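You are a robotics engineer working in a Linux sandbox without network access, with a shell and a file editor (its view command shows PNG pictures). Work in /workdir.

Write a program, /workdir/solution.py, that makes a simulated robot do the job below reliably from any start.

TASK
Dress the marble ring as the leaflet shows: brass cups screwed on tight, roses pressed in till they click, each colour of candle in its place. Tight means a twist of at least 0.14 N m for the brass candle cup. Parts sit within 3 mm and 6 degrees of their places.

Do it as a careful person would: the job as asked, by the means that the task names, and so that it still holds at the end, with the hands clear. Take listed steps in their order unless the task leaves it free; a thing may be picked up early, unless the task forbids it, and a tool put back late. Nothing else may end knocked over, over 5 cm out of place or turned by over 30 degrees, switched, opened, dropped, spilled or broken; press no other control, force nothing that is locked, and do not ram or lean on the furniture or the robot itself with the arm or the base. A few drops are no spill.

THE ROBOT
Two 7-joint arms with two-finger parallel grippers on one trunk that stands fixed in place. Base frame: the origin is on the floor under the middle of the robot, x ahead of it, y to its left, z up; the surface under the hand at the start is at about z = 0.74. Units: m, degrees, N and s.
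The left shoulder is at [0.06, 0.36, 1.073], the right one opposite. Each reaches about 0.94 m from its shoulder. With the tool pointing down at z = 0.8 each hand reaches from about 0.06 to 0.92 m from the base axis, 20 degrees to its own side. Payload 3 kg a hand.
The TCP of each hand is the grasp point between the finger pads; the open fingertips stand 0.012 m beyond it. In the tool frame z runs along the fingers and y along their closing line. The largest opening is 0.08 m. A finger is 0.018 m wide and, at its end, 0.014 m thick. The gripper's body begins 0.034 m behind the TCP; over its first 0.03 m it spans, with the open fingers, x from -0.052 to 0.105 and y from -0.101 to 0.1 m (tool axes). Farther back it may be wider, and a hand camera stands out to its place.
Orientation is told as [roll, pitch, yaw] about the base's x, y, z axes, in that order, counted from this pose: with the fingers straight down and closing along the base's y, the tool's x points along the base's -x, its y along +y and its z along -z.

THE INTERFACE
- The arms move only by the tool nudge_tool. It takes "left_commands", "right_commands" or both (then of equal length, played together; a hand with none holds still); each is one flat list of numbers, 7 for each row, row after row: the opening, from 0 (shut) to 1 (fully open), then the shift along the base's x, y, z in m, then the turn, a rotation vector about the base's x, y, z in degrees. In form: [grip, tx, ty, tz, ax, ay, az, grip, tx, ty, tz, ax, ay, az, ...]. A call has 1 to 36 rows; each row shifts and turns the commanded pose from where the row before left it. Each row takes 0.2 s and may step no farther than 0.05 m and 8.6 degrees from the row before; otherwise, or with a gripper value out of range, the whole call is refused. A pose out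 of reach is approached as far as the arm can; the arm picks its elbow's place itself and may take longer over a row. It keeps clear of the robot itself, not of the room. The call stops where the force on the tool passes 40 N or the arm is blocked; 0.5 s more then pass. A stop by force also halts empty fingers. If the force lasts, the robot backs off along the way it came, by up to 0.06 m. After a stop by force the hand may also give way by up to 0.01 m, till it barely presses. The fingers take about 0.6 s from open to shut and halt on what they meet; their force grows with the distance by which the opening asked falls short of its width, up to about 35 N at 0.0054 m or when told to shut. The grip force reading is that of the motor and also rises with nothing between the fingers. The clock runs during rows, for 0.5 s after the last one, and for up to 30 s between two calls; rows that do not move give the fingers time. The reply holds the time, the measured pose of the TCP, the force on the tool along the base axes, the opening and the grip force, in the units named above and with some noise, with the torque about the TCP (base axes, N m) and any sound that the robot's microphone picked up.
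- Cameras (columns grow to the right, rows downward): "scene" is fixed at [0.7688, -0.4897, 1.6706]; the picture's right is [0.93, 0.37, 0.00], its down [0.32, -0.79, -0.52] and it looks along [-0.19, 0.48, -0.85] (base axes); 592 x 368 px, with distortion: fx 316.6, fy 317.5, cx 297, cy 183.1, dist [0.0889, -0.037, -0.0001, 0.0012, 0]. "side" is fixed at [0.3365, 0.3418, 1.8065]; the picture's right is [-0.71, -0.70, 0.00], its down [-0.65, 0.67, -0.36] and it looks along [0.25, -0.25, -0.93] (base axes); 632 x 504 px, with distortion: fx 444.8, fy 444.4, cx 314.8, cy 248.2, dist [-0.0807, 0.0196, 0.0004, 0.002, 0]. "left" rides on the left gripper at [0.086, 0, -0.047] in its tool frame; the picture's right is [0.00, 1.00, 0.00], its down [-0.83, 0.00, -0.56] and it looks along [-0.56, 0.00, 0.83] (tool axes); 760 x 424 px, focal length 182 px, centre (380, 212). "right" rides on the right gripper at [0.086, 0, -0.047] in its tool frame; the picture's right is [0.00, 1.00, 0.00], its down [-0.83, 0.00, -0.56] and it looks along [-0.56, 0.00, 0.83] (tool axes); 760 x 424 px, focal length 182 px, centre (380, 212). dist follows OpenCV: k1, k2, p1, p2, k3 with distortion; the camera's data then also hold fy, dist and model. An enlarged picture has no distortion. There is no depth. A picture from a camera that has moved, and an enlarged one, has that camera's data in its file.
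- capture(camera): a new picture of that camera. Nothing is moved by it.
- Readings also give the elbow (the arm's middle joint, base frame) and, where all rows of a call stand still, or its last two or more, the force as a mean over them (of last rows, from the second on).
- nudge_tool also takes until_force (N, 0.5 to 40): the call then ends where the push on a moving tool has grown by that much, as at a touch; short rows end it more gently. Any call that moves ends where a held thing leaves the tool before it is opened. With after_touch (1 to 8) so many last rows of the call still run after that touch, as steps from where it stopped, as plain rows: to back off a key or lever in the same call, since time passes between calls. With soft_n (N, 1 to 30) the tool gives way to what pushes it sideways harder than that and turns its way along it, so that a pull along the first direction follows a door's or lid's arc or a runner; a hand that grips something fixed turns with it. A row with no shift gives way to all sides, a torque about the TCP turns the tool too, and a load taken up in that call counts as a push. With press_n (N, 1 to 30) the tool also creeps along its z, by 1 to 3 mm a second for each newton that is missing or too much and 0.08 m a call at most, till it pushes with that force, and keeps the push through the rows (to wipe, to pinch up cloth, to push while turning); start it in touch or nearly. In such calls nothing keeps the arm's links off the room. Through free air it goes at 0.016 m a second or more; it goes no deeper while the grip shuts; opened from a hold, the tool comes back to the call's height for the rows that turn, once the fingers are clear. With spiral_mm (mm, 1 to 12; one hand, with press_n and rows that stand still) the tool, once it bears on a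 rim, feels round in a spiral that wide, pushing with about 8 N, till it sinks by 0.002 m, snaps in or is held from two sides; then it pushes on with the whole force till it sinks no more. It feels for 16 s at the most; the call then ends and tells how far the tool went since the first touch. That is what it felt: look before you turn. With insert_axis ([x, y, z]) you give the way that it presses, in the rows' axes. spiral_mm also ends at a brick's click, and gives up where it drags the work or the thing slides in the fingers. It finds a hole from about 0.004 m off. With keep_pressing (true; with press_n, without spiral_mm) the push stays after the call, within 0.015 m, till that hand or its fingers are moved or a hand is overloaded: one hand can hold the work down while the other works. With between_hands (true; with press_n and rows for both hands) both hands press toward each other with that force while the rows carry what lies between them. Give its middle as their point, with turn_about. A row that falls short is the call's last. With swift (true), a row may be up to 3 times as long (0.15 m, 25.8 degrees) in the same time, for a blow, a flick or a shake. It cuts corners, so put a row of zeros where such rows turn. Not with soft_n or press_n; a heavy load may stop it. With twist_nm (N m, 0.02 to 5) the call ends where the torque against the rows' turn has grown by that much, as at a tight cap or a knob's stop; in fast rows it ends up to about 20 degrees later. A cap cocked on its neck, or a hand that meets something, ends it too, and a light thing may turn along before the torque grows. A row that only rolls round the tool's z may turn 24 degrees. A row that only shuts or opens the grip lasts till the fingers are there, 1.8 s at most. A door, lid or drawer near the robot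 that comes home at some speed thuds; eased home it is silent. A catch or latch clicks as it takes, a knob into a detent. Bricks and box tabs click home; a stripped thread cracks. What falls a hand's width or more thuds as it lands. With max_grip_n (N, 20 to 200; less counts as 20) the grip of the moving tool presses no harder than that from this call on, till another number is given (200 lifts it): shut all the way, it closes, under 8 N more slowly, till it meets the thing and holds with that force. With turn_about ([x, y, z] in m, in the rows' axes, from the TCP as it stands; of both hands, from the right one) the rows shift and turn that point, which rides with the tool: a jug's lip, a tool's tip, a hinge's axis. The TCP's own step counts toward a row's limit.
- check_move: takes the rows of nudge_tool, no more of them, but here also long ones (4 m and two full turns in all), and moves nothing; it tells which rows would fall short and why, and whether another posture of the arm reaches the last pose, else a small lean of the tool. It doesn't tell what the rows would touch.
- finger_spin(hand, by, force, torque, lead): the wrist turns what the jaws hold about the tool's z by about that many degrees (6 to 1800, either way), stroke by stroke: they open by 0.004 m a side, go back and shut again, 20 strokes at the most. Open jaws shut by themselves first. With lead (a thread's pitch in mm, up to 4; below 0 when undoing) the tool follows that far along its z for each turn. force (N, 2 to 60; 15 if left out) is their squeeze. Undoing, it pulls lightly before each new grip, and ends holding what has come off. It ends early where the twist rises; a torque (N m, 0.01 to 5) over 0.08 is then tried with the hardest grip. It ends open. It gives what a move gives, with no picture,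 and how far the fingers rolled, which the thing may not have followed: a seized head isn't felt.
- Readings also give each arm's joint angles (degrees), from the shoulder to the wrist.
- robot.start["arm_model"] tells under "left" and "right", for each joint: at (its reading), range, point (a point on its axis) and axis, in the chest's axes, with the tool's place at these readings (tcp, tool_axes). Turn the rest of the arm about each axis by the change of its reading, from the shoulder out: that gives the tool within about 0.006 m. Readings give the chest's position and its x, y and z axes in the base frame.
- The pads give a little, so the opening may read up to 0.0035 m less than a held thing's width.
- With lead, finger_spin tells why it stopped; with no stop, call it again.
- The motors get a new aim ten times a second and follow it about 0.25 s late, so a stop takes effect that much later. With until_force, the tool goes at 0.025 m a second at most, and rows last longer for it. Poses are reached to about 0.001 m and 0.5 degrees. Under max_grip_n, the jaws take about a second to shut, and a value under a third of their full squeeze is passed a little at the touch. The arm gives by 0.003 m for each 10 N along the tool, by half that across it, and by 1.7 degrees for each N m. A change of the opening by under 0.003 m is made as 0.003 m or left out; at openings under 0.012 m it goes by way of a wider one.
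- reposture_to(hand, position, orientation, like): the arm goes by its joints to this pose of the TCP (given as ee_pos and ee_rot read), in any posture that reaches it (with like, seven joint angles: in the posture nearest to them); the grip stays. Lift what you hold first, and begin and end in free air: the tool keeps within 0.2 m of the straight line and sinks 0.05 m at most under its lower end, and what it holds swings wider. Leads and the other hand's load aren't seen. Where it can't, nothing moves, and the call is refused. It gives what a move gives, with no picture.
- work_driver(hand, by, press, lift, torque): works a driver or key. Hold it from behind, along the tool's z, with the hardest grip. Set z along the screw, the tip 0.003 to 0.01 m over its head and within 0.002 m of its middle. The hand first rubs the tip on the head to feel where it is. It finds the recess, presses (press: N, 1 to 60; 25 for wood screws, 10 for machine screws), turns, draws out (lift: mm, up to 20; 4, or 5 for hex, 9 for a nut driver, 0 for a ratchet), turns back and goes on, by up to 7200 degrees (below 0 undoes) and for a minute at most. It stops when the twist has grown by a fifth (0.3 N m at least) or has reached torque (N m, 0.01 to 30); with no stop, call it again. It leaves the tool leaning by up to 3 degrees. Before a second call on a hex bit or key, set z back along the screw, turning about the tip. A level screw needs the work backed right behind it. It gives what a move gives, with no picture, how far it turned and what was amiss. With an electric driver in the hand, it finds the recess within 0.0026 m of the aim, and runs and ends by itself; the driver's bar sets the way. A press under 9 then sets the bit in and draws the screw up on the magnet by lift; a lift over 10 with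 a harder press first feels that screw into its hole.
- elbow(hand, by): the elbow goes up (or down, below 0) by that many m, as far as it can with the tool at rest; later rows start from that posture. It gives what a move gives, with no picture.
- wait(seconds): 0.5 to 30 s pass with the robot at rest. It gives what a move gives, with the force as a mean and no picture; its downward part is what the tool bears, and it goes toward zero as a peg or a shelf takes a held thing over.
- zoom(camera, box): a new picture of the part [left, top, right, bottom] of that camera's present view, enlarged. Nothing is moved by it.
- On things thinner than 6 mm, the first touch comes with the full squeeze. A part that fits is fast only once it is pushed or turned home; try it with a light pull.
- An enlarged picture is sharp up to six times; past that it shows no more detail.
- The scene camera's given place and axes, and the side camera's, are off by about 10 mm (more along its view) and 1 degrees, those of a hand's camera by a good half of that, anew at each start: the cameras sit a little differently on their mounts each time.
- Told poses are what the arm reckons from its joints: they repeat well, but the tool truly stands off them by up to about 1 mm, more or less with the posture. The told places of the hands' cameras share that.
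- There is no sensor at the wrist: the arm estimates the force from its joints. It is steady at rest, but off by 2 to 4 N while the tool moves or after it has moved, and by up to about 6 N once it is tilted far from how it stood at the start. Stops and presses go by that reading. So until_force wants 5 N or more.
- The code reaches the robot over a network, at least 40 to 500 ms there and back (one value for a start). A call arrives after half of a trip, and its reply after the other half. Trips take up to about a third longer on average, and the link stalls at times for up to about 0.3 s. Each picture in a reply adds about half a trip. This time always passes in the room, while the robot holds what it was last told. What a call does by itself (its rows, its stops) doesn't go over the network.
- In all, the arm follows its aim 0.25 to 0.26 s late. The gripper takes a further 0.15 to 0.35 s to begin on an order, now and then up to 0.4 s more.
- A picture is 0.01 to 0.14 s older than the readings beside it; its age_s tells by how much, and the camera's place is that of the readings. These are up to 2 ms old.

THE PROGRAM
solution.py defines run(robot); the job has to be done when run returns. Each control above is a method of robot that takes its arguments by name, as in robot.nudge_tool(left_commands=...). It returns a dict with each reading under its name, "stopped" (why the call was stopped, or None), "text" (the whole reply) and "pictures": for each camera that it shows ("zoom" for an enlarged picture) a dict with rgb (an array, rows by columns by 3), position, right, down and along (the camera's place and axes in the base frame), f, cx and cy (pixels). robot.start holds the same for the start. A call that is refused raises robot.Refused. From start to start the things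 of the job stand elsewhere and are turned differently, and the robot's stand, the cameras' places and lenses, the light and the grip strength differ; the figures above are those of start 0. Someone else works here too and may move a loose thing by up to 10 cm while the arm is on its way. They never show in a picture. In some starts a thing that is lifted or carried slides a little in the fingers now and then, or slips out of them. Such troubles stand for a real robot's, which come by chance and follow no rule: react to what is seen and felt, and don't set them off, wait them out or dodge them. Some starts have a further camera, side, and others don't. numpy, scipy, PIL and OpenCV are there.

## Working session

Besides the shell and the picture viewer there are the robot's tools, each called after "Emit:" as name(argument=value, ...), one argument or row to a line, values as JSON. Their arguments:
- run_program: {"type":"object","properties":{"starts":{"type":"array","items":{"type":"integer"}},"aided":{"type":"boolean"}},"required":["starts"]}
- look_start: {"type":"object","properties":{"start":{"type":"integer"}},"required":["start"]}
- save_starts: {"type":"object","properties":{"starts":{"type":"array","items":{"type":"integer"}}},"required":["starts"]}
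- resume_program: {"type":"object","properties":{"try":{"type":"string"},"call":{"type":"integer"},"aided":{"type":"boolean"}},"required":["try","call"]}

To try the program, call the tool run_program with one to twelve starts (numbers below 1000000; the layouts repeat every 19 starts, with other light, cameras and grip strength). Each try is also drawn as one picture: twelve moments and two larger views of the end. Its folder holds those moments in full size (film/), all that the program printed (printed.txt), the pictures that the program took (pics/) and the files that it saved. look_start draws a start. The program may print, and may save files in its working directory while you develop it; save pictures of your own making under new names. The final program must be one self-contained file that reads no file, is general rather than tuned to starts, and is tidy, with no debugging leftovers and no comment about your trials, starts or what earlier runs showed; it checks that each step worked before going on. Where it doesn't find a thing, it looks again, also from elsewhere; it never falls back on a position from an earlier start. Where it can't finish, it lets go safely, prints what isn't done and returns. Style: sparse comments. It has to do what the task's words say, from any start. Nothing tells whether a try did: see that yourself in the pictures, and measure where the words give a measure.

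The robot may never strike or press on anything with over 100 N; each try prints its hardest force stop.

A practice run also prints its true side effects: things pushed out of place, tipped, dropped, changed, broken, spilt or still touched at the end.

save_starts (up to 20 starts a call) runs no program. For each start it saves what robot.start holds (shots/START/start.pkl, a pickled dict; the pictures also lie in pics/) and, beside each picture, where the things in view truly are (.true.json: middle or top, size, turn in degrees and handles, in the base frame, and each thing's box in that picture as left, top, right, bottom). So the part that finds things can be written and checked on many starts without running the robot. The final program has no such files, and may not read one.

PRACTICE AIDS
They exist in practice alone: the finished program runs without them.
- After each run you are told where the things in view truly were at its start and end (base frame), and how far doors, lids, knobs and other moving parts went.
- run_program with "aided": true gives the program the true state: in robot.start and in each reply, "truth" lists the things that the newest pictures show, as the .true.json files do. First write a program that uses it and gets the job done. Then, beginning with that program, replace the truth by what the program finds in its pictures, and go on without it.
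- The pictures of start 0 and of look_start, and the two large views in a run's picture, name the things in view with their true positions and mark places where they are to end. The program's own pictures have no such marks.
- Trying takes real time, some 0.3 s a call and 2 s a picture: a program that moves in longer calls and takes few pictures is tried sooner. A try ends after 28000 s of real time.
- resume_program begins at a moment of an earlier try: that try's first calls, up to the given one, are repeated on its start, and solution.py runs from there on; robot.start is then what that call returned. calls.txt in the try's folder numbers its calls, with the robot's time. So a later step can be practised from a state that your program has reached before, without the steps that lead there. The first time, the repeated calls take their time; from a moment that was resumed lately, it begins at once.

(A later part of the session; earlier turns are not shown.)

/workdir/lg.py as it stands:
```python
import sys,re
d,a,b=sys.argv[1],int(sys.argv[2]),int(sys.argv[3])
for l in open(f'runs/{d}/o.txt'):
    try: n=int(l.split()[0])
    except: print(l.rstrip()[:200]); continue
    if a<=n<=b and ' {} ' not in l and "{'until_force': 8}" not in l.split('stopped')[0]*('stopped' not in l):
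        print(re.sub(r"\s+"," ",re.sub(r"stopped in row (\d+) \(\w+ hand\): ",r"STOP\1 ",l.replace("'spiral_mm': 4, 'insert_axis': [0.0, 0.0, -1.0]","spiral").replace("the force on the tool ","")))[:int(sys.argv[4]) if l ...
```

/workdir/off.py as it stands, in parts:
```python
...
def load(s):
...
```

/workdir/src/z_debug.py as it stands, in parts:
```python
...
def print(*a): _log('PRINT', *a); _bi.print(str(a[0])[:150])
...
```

```bash
cd /workdir; python - <<'E'
import pickle,re,collections,numpy as np
D=pickle.load(open('runs/021_start7/probe.pkl','rb'))
print(D[0][5])
C=collections.Counter(re.sub(r'-?[\d.]+','#',d[5]['text'])[:330] for d in D)
for k,v in C.most_common(8): print(v,repr(k))
E
```

```text
{'stopped': None, 'text': 'left hand would fall short: row 2, 3 (row 2: the arm is stretched; short by 0.01 m and 1.0 degrees; no clear posture reaches the last pose from here; it does with the tool turned by [19.0, -23.0, 0.0] degrees about the base axes)', 'left hand would fall short': 'row 2, 3 (row 2: the arm is stretched; short by 0.01 m and 1.0 degrees; no clear posture reaches the last pose from here; it does with the tool turned by [19.0, -23.0, 0.0] degrees about the base axes)', 'truth': [{'name': 'red dinner candle', 'centre': [0.685, -0.302, 0.776], 'size': [0.021, 0.021, 0.073], 'yaw': -44.0, 'tilt': 0, 'foot_top_z': [0.74, 0.813]}, {'name': 'yellow dinner candle', 'centre': [0.563, -0.222, 0.796], 'size': [0.021, 0.021, 0.093], 'yaw': -72.0, 'tilt': 0, 'foot_top_z': [0.75, 0.843]}, {'name': 'green dinner candle', 'centre': [0.616, -0.381, 0.806], 'size': [0.021, 0.021, 0.113], 'yaw': -72.0, 'tilt': 0, 'foot_top_z': [0.75, 0.863]}, {'name': 'purple dinner candle', 'centre': [0.581, -0.275, 0.816], 'size': [0.021, 0.021, 0.133], 'yaw': -72.0, 'tilt':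 0, 'foot_top_z': [0.75, 0.883]}, {'name': 'brass candle cup', 'centre': [0.721, 0.225, 0.755], 'size': [0.03, 0.03, 0.03], 'yaw': -177.0, 'tilt': 0, 'foot_top_z': [0.74, 0.77]}, {'name': 'brass candle cup', 'centre': [0.734, 0.391, 0.755], 'size': [0.03, 0.03, 0.03], 'yaw': 141.0, 'tilt': 0, 'foot_top_z': [0.74, 0.77]}, {'name': 'brass candle cup', 'centre': [0.431, -0.295, 0.755], 'size': [0.03, 0.03, 0.03], 'yaw': 24.0, 'tilt': 0, 'foot_top_z': [0.74, 0.77]}, {'name': 'brass candle cup', 'centre': [0.739, -0.426, 0.755], 'size': [0.03, 0.03, 0.03], 'yaw': 163.0, 'tilt': 0, 'foot_top_z': [0.74, 0.77]}, {'name': 'pink wax rose', 'centre': [0.349, 0.168, 0.757], 'size': [0.031, 0.03, 0.034], 'yaw': 20.0, 'tilt': 0, 'foot_top_z': [0.74, 0.774]}, {'name': 'pink wax rose', 'centre': [0.656, 0.348, 0.757], 'size': [0.031, 0.03, 0.034], 'yaw': 162.0, 'tilt': 0, 'foot_top_z': [0.74, 0.774]}, {'name': 'pink wax rose', 'centre': [0.338, 0.084, 0.757], 'size': [0.031, 0.03, 0.034], 'yaw': 27.0, 'tilt': 0, 'foot_top_z': [0.74, 0.774]}, {'name': 'pink wax rose', 'centre': [0.688, -0.217, 0.757], 'size': [0.031, 0.03, 0.034], 'yaw': -78.0, 'tilt': 0, 'foot_top_z': [0.74, 0.774]}, {'name': 'yellow wax cake wedge', 'centre': [0.525, -0.565, 0.763], 'size': [0.048, 0.066, 0.047], 'yaw': 110.0, 'tilt': 0, 'foot_top_z': [0.74, 0.787]}, {'name': 'pink wax cake wedge', 'centre': [0.52, -0.665, 0.763], 'size': [0.048, 0.066, 0.047], 'yaw': 80.0, 'tilt': 0, 'foot_top_z': [0.74, 0.787]}, {'name': 'cream centre candle', 'centre': [0.625, -0.56, 0.785], 'size': [0.042, 0.042, 0.09], 'yaw': -90.0, 'tilt': 0, 'foot_top_z': [0.74, 0.83]}, {'name': 'candle block', 'centre': [0.59, -0.302, 0.757], 'size': [0.22, 0.055, 0.034], 'yaw': -72.0, 'tilt': 0, 'foot_top_z': [0.74, 0.774]}]}
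678 'every row is in reach'
7 'left hand would fall short: row #, # (row #: the arm is stretched; short by # m and # degrees; no clear posture reaches the last pose from here; it does with the tool turned by [#, #, #] degrees about the base axes)'
5 'left hand would fall short: row # (row #: the arm is stretched; short by # m and # degrees; no clear posture reaches the last pose from here)'
2 'left hand would fall short: row # (row #: the arm is stretched; short by # m and # degrees; another posture of the arm reaches the last pose)'
2 'left hand would fall short: row # (row #: the arm is stretched; short by # m and # degrees; no clear posture reaches the last pose from here; it does with the tool turned by [#, #, #] degrees about the base axes)'
1 "left hand would fall short: row # (row #: the arm would meet the robot's body; short by # m and # degrees; another posture of the arm reaches the last pose)"
1 "left hand would fall short: row #, # (row #: the arm would meet the robot's body; short by # m and # degrees; another posture of the arm reaches the last pose)"
1 'left hand would fall short: row #, # (row #: the arm would meet the other arm; short by # m and # degrees; another posture of the arm reaches the last pose)'
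```

```bash
cd /workdir; python - <<'E'
import pickle,re,collections,numpy as np
D=pickle.load(open('runs/021_start7/probe.pkl','rb'))
for tcp,yaw,lean,b,s,r in D:
    if 'every' not in r['text']: print(tcp.round(2),round(yaw-b),lean,round(s,3),r['text'][27:110])
print(max(d[4] for d in D if 'every' in d[5]['text']), np.sort([round(d[4],3) for d in D if 'every' in d[5]['text']])[-14:])
E
python lg.py 020_start7 636 796 150 | grep -v "fit purple\|take_survey\|calib" | head -40
```

```text
[0.8  0.52 0.8 ] 26 15.0 0.721  row 2, 3 (row 2: the arm is stretched; short by 0.01 m and 1.0 degrees; no clear p
[0.38 0.36 0.76] -191 15.0 0.229  row 9 (row 9: the arm would meet the robot's body; short by 0.165 m and 0.0 degree
[ 0.75 -0.17  0.76] 27 -25.0 0.727  row 3 (row 3: the arm is stretched; short by 0.03 m and 0.0 degrees; no clear post
[ 0.82 -0.07  0.87] 40 -25.0 0.722  row 2 (row 2: the arm is stretched; short by 0.005 m and 0.0 degrees; no clear pos
[0.37 0.21 0.76] 38 -40.0 0.241  row 2, 3 (row 2: the arm would meet the robot's body; short by 0.125 m and 20.0 de
[ 0.44 -0.25  0.76] -77 40.0 0.69  row 6, 7 (row 6: the arm would meet the other arm; short by 0.071 m and 14.0 degre
[ 0.75 -0.07  0.87] 43 0.0 0.725  row 1, 2 (row 1: the arm is stretched; short by 0.014 m and 0.0 degrees; no clear 
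[ 0.85 -0.07  0.76] -188 48.0 0.726  row 10 (row 10: the arm is stretched; short by 0.02 m and 0.0 degrees; no clear po
[0.37 0.32 0.8 ] -172 48.0 0.209  row 6, 7, 8, 9 (row 6: the arm would meet the robot's body; short by 0.004 m and 5
[0.37 0.22 0.76] -178 40.0 0.255  row 8, 9, 10 (row 8: joint 2, 4 at its end (1 is at the shoulder); short by 0.022 
[ 0.7  -0.03  0.8 ] -156 -15.0 0.721  row 8, 9 (row 8: the arm is stretched; short by 0.01 m and 3.0 degrees; no clear p
[0.58 0.03 0.8 ] 1 48.0 0.72  row 3 (row 3: the arm is stretched; short by 0.004 m and 0.0 degrees; another post
[0.82 0.31 0.76] -143 -15.0 0.728  row 6, 7 (row 6: the arm is stretched; short by 0.01 m and 3.0 degrees; no clear p
[ 0.5  -0.21  0.76] -121 -40.0 0.729  row 8, 9 (row 8: the arm is stretched; short by 0.005 m and 1.0 degrees; no clear 
[0.43 0.37 0.76] -183 48.0 0.281  row 9 (row 9: the arm would meet the robot's body; short by 0.13 m and 0.0 degrees
[0.84 0.01 0.8 ] -160 15.0 0.727  row 8, 9 (row 8: the arm is stretched; short by 0.007 m and 2.0 degrees; no clear 
[0.89 0.2  0.76] 21 -15.0 0.726  row 2 (row 2: the arm is stretched; short by 0.032 m and 0.0 degrees; no clear pos
[ 0.65 -0.25  0.8 ] -170 15.0 0.723  row 10 (row 10: the arm is stretched; short by 0.021 m and 0.0 degrees; no clear p
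[ 0.71 -0.12  0.76] 86 -15.0 0.724  row 4 (row 4: the arm is stretched; short by 0.021 m and 0.0 degrees; no clear pos
[0.8  0.03 0.8 ] -106 0.0 0.726  row 6, 7 (row 6: the arm is stretched; short by 0.014 m and 2.0 degrees; no clear 
[0.86 0.33 0.8 ] 53 0.0 0.718  row 3 (row 3: the arm is stretched; short by 0.003 m and 0.0 degrees; another post
[0.36 0.24 0.8 ] -144 30.0 0.202  row 8 (row 8: joint 2, 4 at its end (1 is at the shoulder); short by 0.149 m and 0
[ 0.37 -0.22  0.76] 104 -40.0 0.627  row 4 (row 4: the arm would meet the other arm; short by 0.197 m and 0.0 degrees; 
[0.83 0.04 0.8 ] 72 -50.0 0.727  row 4 (row 4: the arm is stretched; short by 0.042 m and 0.0 degrees; no clear pos
[0.77 0.1  0.87] 10 15.0 0.727  row 1, 2 (row 1: the arm is stretched; short by 0.017 m and 1.0 degrees; no clear 
0.7224675618819337 [0.713 0.713 0.713 0.714 0.716 0.716 0.717 0.718 0.718 0.719 0.719 0.72
 0.72  0.722]
636 1482 NOTE any purple candle q 0.99 guess [493.0, -195.0, 754.0] tilt 90 fit tilt 90 to -148 ('err', [-0.7, 0.3, -1.7], 90) 
636 1482 plan ('right c0.0 [564.0, -222.0, 817.0] yaw 0 lean 0 span 0', 'yellow candle', 5) 
639 1489 hover right c0.0 [564.0, -222.0, 817.0] yaw 0 lean 0 span 0 
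640 1489 fit yellow candle q 0.88 moved [-0.4, 1.1, 0.0] tilt 0.0 ('err', [-0.6, 0.2, 0.5], 0) 
642 1492 fit yellow candle q 0.92 moved [-1.9, -0.3, 0.0] tilt 0.0 ('err', [-2.6, -0.1, 0.5], 0) 
644 1495 fit yellow candle q 0.98 moved [-0.1, 0.2, 0.0] tilt 0.0 ('err', [-2.6, 0.1, 0.5], 0) 
647 1500 pick ([-0.6, 0.0, 66.9], 0.0198) 
650 1506 hover right c0.1 [640.0, -8.0, 843.0] yaw 31 lean 0 span 0 
651 1506 fit cup q 0.84 moved [-0.2, -0.2, 0.0] tilt 0.0 ('err', [-0.2, 0.7, 0.0], 0) 
651 1506 aim (5, [-0.2, -0.2, 0.0]) 
652 1506 fit yellow candle held q 0.94 moved [1.0, 0.5, 0.2] tilt 0.2 ('err', [-1.1, -0.1, 0.3], 0) 
656 1514 nudge r {'until_force': 6} [638.4, -9.4, 843.0] [-0.2, 0.0, 31.3] F [1.9, -2.5, 3.3] o 0.0198 STOP14 changed by as mu 
658 1517 insert 5 
660 1519 fit red candle q 1.00 moved [-0.7, -1.4, 0.0] tilt 0.0 ('err', [-0.8, 0.1, -0.5], 0) 
661 1519 fit green candle q 0.99 moved [0.9, -0.1, 0.0] tilt 0.0 ('err', [-0.7, -0.4, -0.5], 0) 
662 1519 fit yellow candle q 0.80 moved [0.2, 0.1, 0.0] tilt 0.0 ('err', [-0.8, -0.0, -0.5], 0) 
662 1519 inspect_candles ('DONE', 11) 
662 1519 plan ('left c8.3 [453.0, -221.0, 758.0] yaw -146 lean 48 span 0', 'purple candle', 1) 
666 1533 NOTE short left [453.0, -221.0, 848.0] -146 48 at [453.0, -217.0, 993.0] -145 48 [-63.7, -83.2, 91.4, 82.2, 37.0, 74.1, -103.8] stretch 0.636
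666 1533 hover TROUBLE the left hand does not reach its pose 
666 1533 pick TROUBLE the left hand does not reach its pose 
666 1533 PRINT Setback: the left hand does not reach its pose. 
669 1534 fit cup q 0.79 moved [1.8, -0.2, 0.0] tilt 0.0 ('err', [0.5, 1.9, 0.0], 0) 
669 1534 fit cup q 0.72 moved [1.6, 2.1, 0.0] tilt 0.0 ('err', [0.4, 2.3, 0.0], 0) 
669 1534 fit cup q 0.69 moved [-0.7, 1.9, 0.0] tilt 0.0 ('err', [-0.1, 2.2, 0.0], 0) 
669 1534 fit cup q 0.76 moved [-0.5, -0.3, 0.0] tilt 0.0 ('err', [0.1, 0.8, 0.0], 0) 
669 1534 find_ring_again ([582.2, -59.0, 764.0], np.float64(177.1)) 
700 1601 NOTE any purple candle q 1.00 guess [493.0, -194.0, 754.0] tilt 90 fit tilt 92 to -148 ('err', [-0.3, 0.3, -3.1], 90) 
700 1601 plan ('left c13.8 [453.0, -221.0, 758.0] yaw -146 lean 48 span 0', 'purple candle', 1) 
704 1613 NOTE short left [453.0, -221.0, 848.0] -146 48 at [451.0, -206.0, 963.0] -143 47 [-63.5, -80.6, 96.4, 84.3, 33.6, 72.2, -99.4] stretch 0.636 
704 1613 hover TROUBLE the left hand does not reach its pose 
704 1613 pick TROUBLE the left hand does not reach its pose 
704 1613 PRINT Setback: the left hand does not reach its pose. 
708 1623 fit cup q 0.72 moved [3.2, -0.9, 0.0] tilt 0.0 ('err', [-0.5, 0.7, 0.0], 0) 
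708 1623 fit cup q 0.59 moved [2.9, -1.4, 0.0] tilt 0.0 ('err', [-0.5, 0.8, 0.0], 0) 
708 1623 fit cup q 0.57 moved [15.3, 4.5, 0.0] tilt 0.0 ('err', [11.3, 6.9, 0.0], 0) 
708 1623 fit cup q 0.58 moved [5.4, 4.4, 0.0] tilt 0.0 ('err', [1.3, 5.2, 0.0], 0) 
708 1623 find_ring_again ([582.4, -59.4, 764.0], np.float64(176.1)) 
740 1688 NOTE any purple candle q 0.97 guess [493.0, -194.0, 754.0] tilt 90 fit tilt 91 to -148 ('err', [-0.6, 0.5, -1.7], 90) 
740 1688 plan ('left c16.3 [453.0, -221.0, 757.0] yaw -146 lean 48 span 0', 'purple candle', 1) 
```

```bash
cd /workdir; python - <<'E'
import cv2,numpy as np,glob
ims=[]
for s in (0,7,12,16):
    f=sorted(glob.glob(f'shots/{s}/pics/*scene.png'))[0]; ims.append(cv2.resize(cv2.imread(f),(592,368)))
cv2.imwrite('v/h.png',np.vstack([np.hstack(ims[:2]),np.hstack(ims[2:])]))
E
```

```text
(no output)
```

View /workdir/v/h.png

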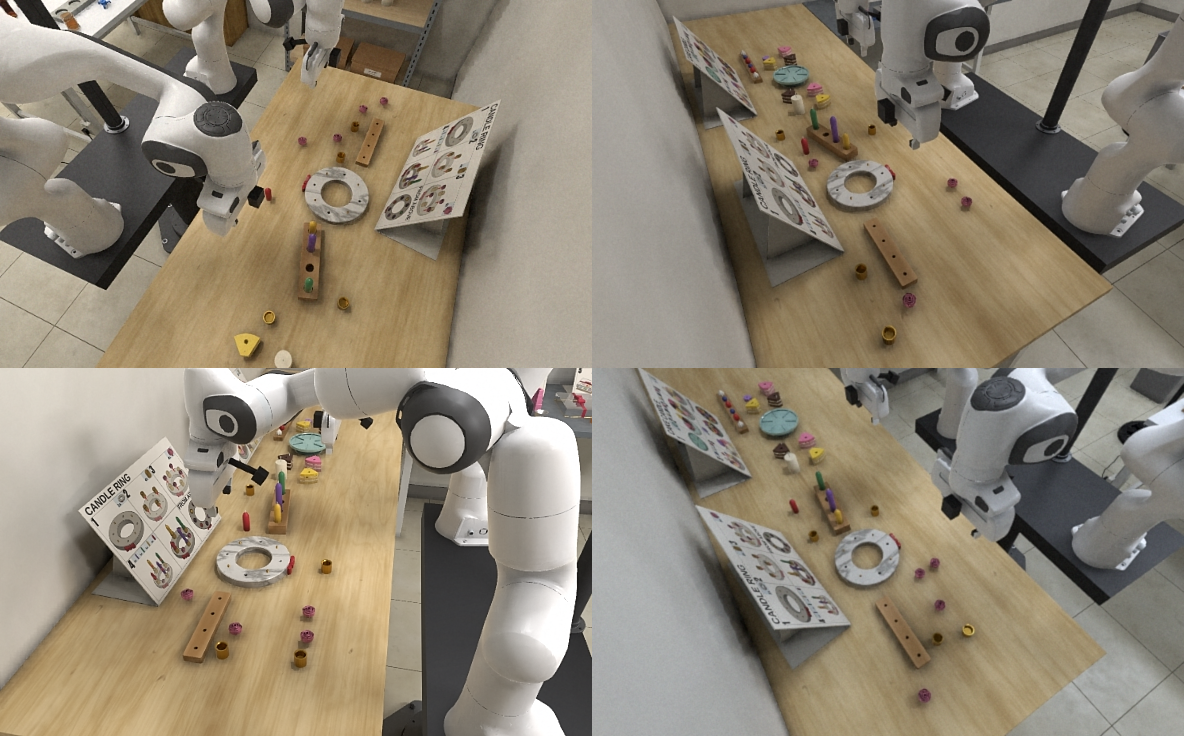

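```bash
cd /workdir; awk '$1>=340 && $1<=352' runs/020_start0/o.txt | sed 's/  */ /g' | cut -c1-220; awk '$1>=345 && $1<=353' runs/020_start0/calls.txt; echo; awk '$1>=586 && $1<=593' runs/020_start3/o.txt | sed 's/  */ /g' | cut -c1-220 | grep -v take_sur;  awk '$1>=630 && $1<=660' runs/020_start3/o.txt | sed 's/  */ /g' | cut -c1-200 | grep -v "take_sur\|fit cup"
```

```text
340 960 fit rose held q 0.96 moved [1.0, -0.4, -0.6] tilt 0.4 ('err', [0.8, -0.5, -1.1], 2)
344 966 nudge l {'until_force': 6} [687.0, 114.7, 787.9] [0.6, 0.1, -6.6] F [-0.1, -0.8, 0.6] o 0.0292 stopped in row 6 (left hand): the force on the tool changed by as much 
345 968 nudge l {'press_n': 8, 'spiral_mm': 4, 'insert_axis': [0.0, 0.0, -1.0]} [686.2, 115.1, 779.7] [0.7, -0.1, -6.5] F [-1.1, -0.3, 1.9] o 0.0292 stopped in row 5 (left hand): it sank and bears again, or is held from 
347 971 insert 6
349 973 hover left c0.0 [687.0, 115.0, 798.0] yaw -1 lean 0 span 0
350 973 fit rose q 0.98 moved [1.3, -0.2, 0.0] tilt 0.0 ('err', [0.9, -0.4, -1.2], 0)
352 976 NOTE short left [688.0, 115.0, 810.0] -1 0 at [686.0, 115.0, 808.0] -1 0 [20.5, 42.0, 0.9, 97.3, -0.3, 41.0, 19.9] stretch 0.589
352 976 press TROUBLE the left hand does not reach its pose
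352 976 PRINT Setback: the left hand does not reach its pose.
345 968.3 s nudge_tool
346 969.6 s nudge_tool
347 971.0 s nudge_tool
348 972.5 s nudge_tool
349 973.4 s nudge_tool
350 973.6 s zoom
351 974.7 s nudge_tool
352 975.6 s nudge_tool
353 978.1 s nudge_tool

586 1361 NOTE any rose q 0.97 guess [494.0, 186.0, 763.0] tilt 0 fit tilt 0 to 0 ('err', [0.2, 0.8, -1.3], 0)
586 1361 plan ('left c0.0 [499.0, 223.0, 767.0] yaw -2 lean 0 span 0', 'rose', 4)
589 1367 hover left c0.0 [499.0, 223.0, 767.0] yaw -2 lean 0 span 0
590 1367 fit rose q 0.96 moved [-0.9, -0.9, 0.0] tilt 0.0 ('err', [-0.6, 0.0, -0.1], 0)
591 1371 nudge l {'until_force': 8} [498.5, 221.8, 792.8] [0.0, 0.1, -2.1] F [-0.8, 0.6, 0.1] o 0.0466 
592 1371 fit rose q 1.00 moved [-0.6, 0.0, 0.0] tilt 0.0 ('err', [-1.2, 0.1, -0.1], 0)
593 1373 nudge l {'until_force': 8} [497.9, 222.3, 782.4] [0.0, 0.1, -2.1] F [1.0, 0.8, 1.8] o 0.0466 stopped in row 4 (left hand): the force on the tool changed by as much 
593 1373 pick TROUBLE something is in the way of the rose
593 1373 PRINT Setback: something is in the way of the rose.
630 1444 NOTE any rose q 0.99 guess [491.0, 186.0, 763.0] tilt 0 fit tilt 0 to 0 ('err', [-0.0, 0.4, -0.7], 0)
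630 1444 plan ('left c0.1 [499.0, 223.0, 766.0] yaw 48 lean 0 span 0', 'rose', 4)
633 1451 hover left c0.1 [499.0, 223.0, 766.0] yaw 48 lean 0 span 0
634 1451 fit rose q 0.98 moved [-0.0, -0.6, 0.0] tilt 0.0 ('err', [0.1, 0.2, -1.3], 0)
635 1455 nudge l {'until_force': 8} [498.9, 222.2, 791.0] [-0.4, 0.3, 47.6] F [0.4, 1.4, 1.7] o 0.0466 
636 1455 fit rose q 0.99 moved [0.1, -0.0, 0.0] tilt 0.0 ('err', [0.2, 0.2, -1.3], 0)
637 1458 nudge l {'until_force': 8} [499.2, 222.0, 765.8] [0.1, 0.1, 47.6] F [1.9, 0.3, 1.0] o 0.0466 
638 1458 fit rose q 0.93 moved [-0.1, -0.2, 0.0] tilt 0.0 ('err', [0.1, -0.0, -1.3], 0)
640 1461 pick ([0.3, 0.0, 27.2], 0.0293)
643 1469 hover left c0.4 [663.0, -9.0, 780.0] yaw -96 lean 0 span 0
644 1469 aim (4, [-1.0, 0.2, 0.0])
645 1469 fit rose held q 0.97 moved [-0.2, 0.3, 1.0] tilt 0.4 ('err', [-0.8, -0.6, -1.0], 0)
647 1475 nudge l {'until_force': 6} [662.5, -9.7, 778.8] [-0.3, 0.3, -96.5] F [0.7, 0.6, 1.1] o 0.0293 stopped in row 12 (left hand): the force on the tool changed by as muc 
649 1477 insert 4
651 1487 hover right c0.1 [663.0, -9.0, 798.0] yaw -5 lean 0 span 0
652 1487 fit rose q 0.97 moved [0.7, 0.5, 0.0] tilt 0.0 ('err', [1.0, 0.6, -1.1], 0)
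654 1492 nudge r {'press_n': 10} [664.0, -7.3, 799.4] [0.2, -0.1, -4.6] F [-1.3, -0.3, 9.9] o 0.0 
655 1495 nudge r {'press_n': 20} [664.0, -6.8, 798.7] [0.2, -0.1, -4.6] F [-5.5, -0.3, 20.3] o 0.0 ['heard: snap']
656 1496 press ('DONE', 4)
656 1496 plan ('right c1.1 [499.0, 222.0, 766.0] yaw -2 lean 0 span 0', 'rose', 0)
657 1500 hover right c1.1 [499.0, 222.0, 766.0] yaw -2 lean 0 span 0
658 1500 fit rose q 0.00 moved [0.0, 0.0, 0.0] tilt 0.0 ('err', [8.0, 43.4, 1.3], 90)
658 1500 pick TROUBLE the rose is not where it was
658 1500 PRINT Setback: the rose is not where it was.
```

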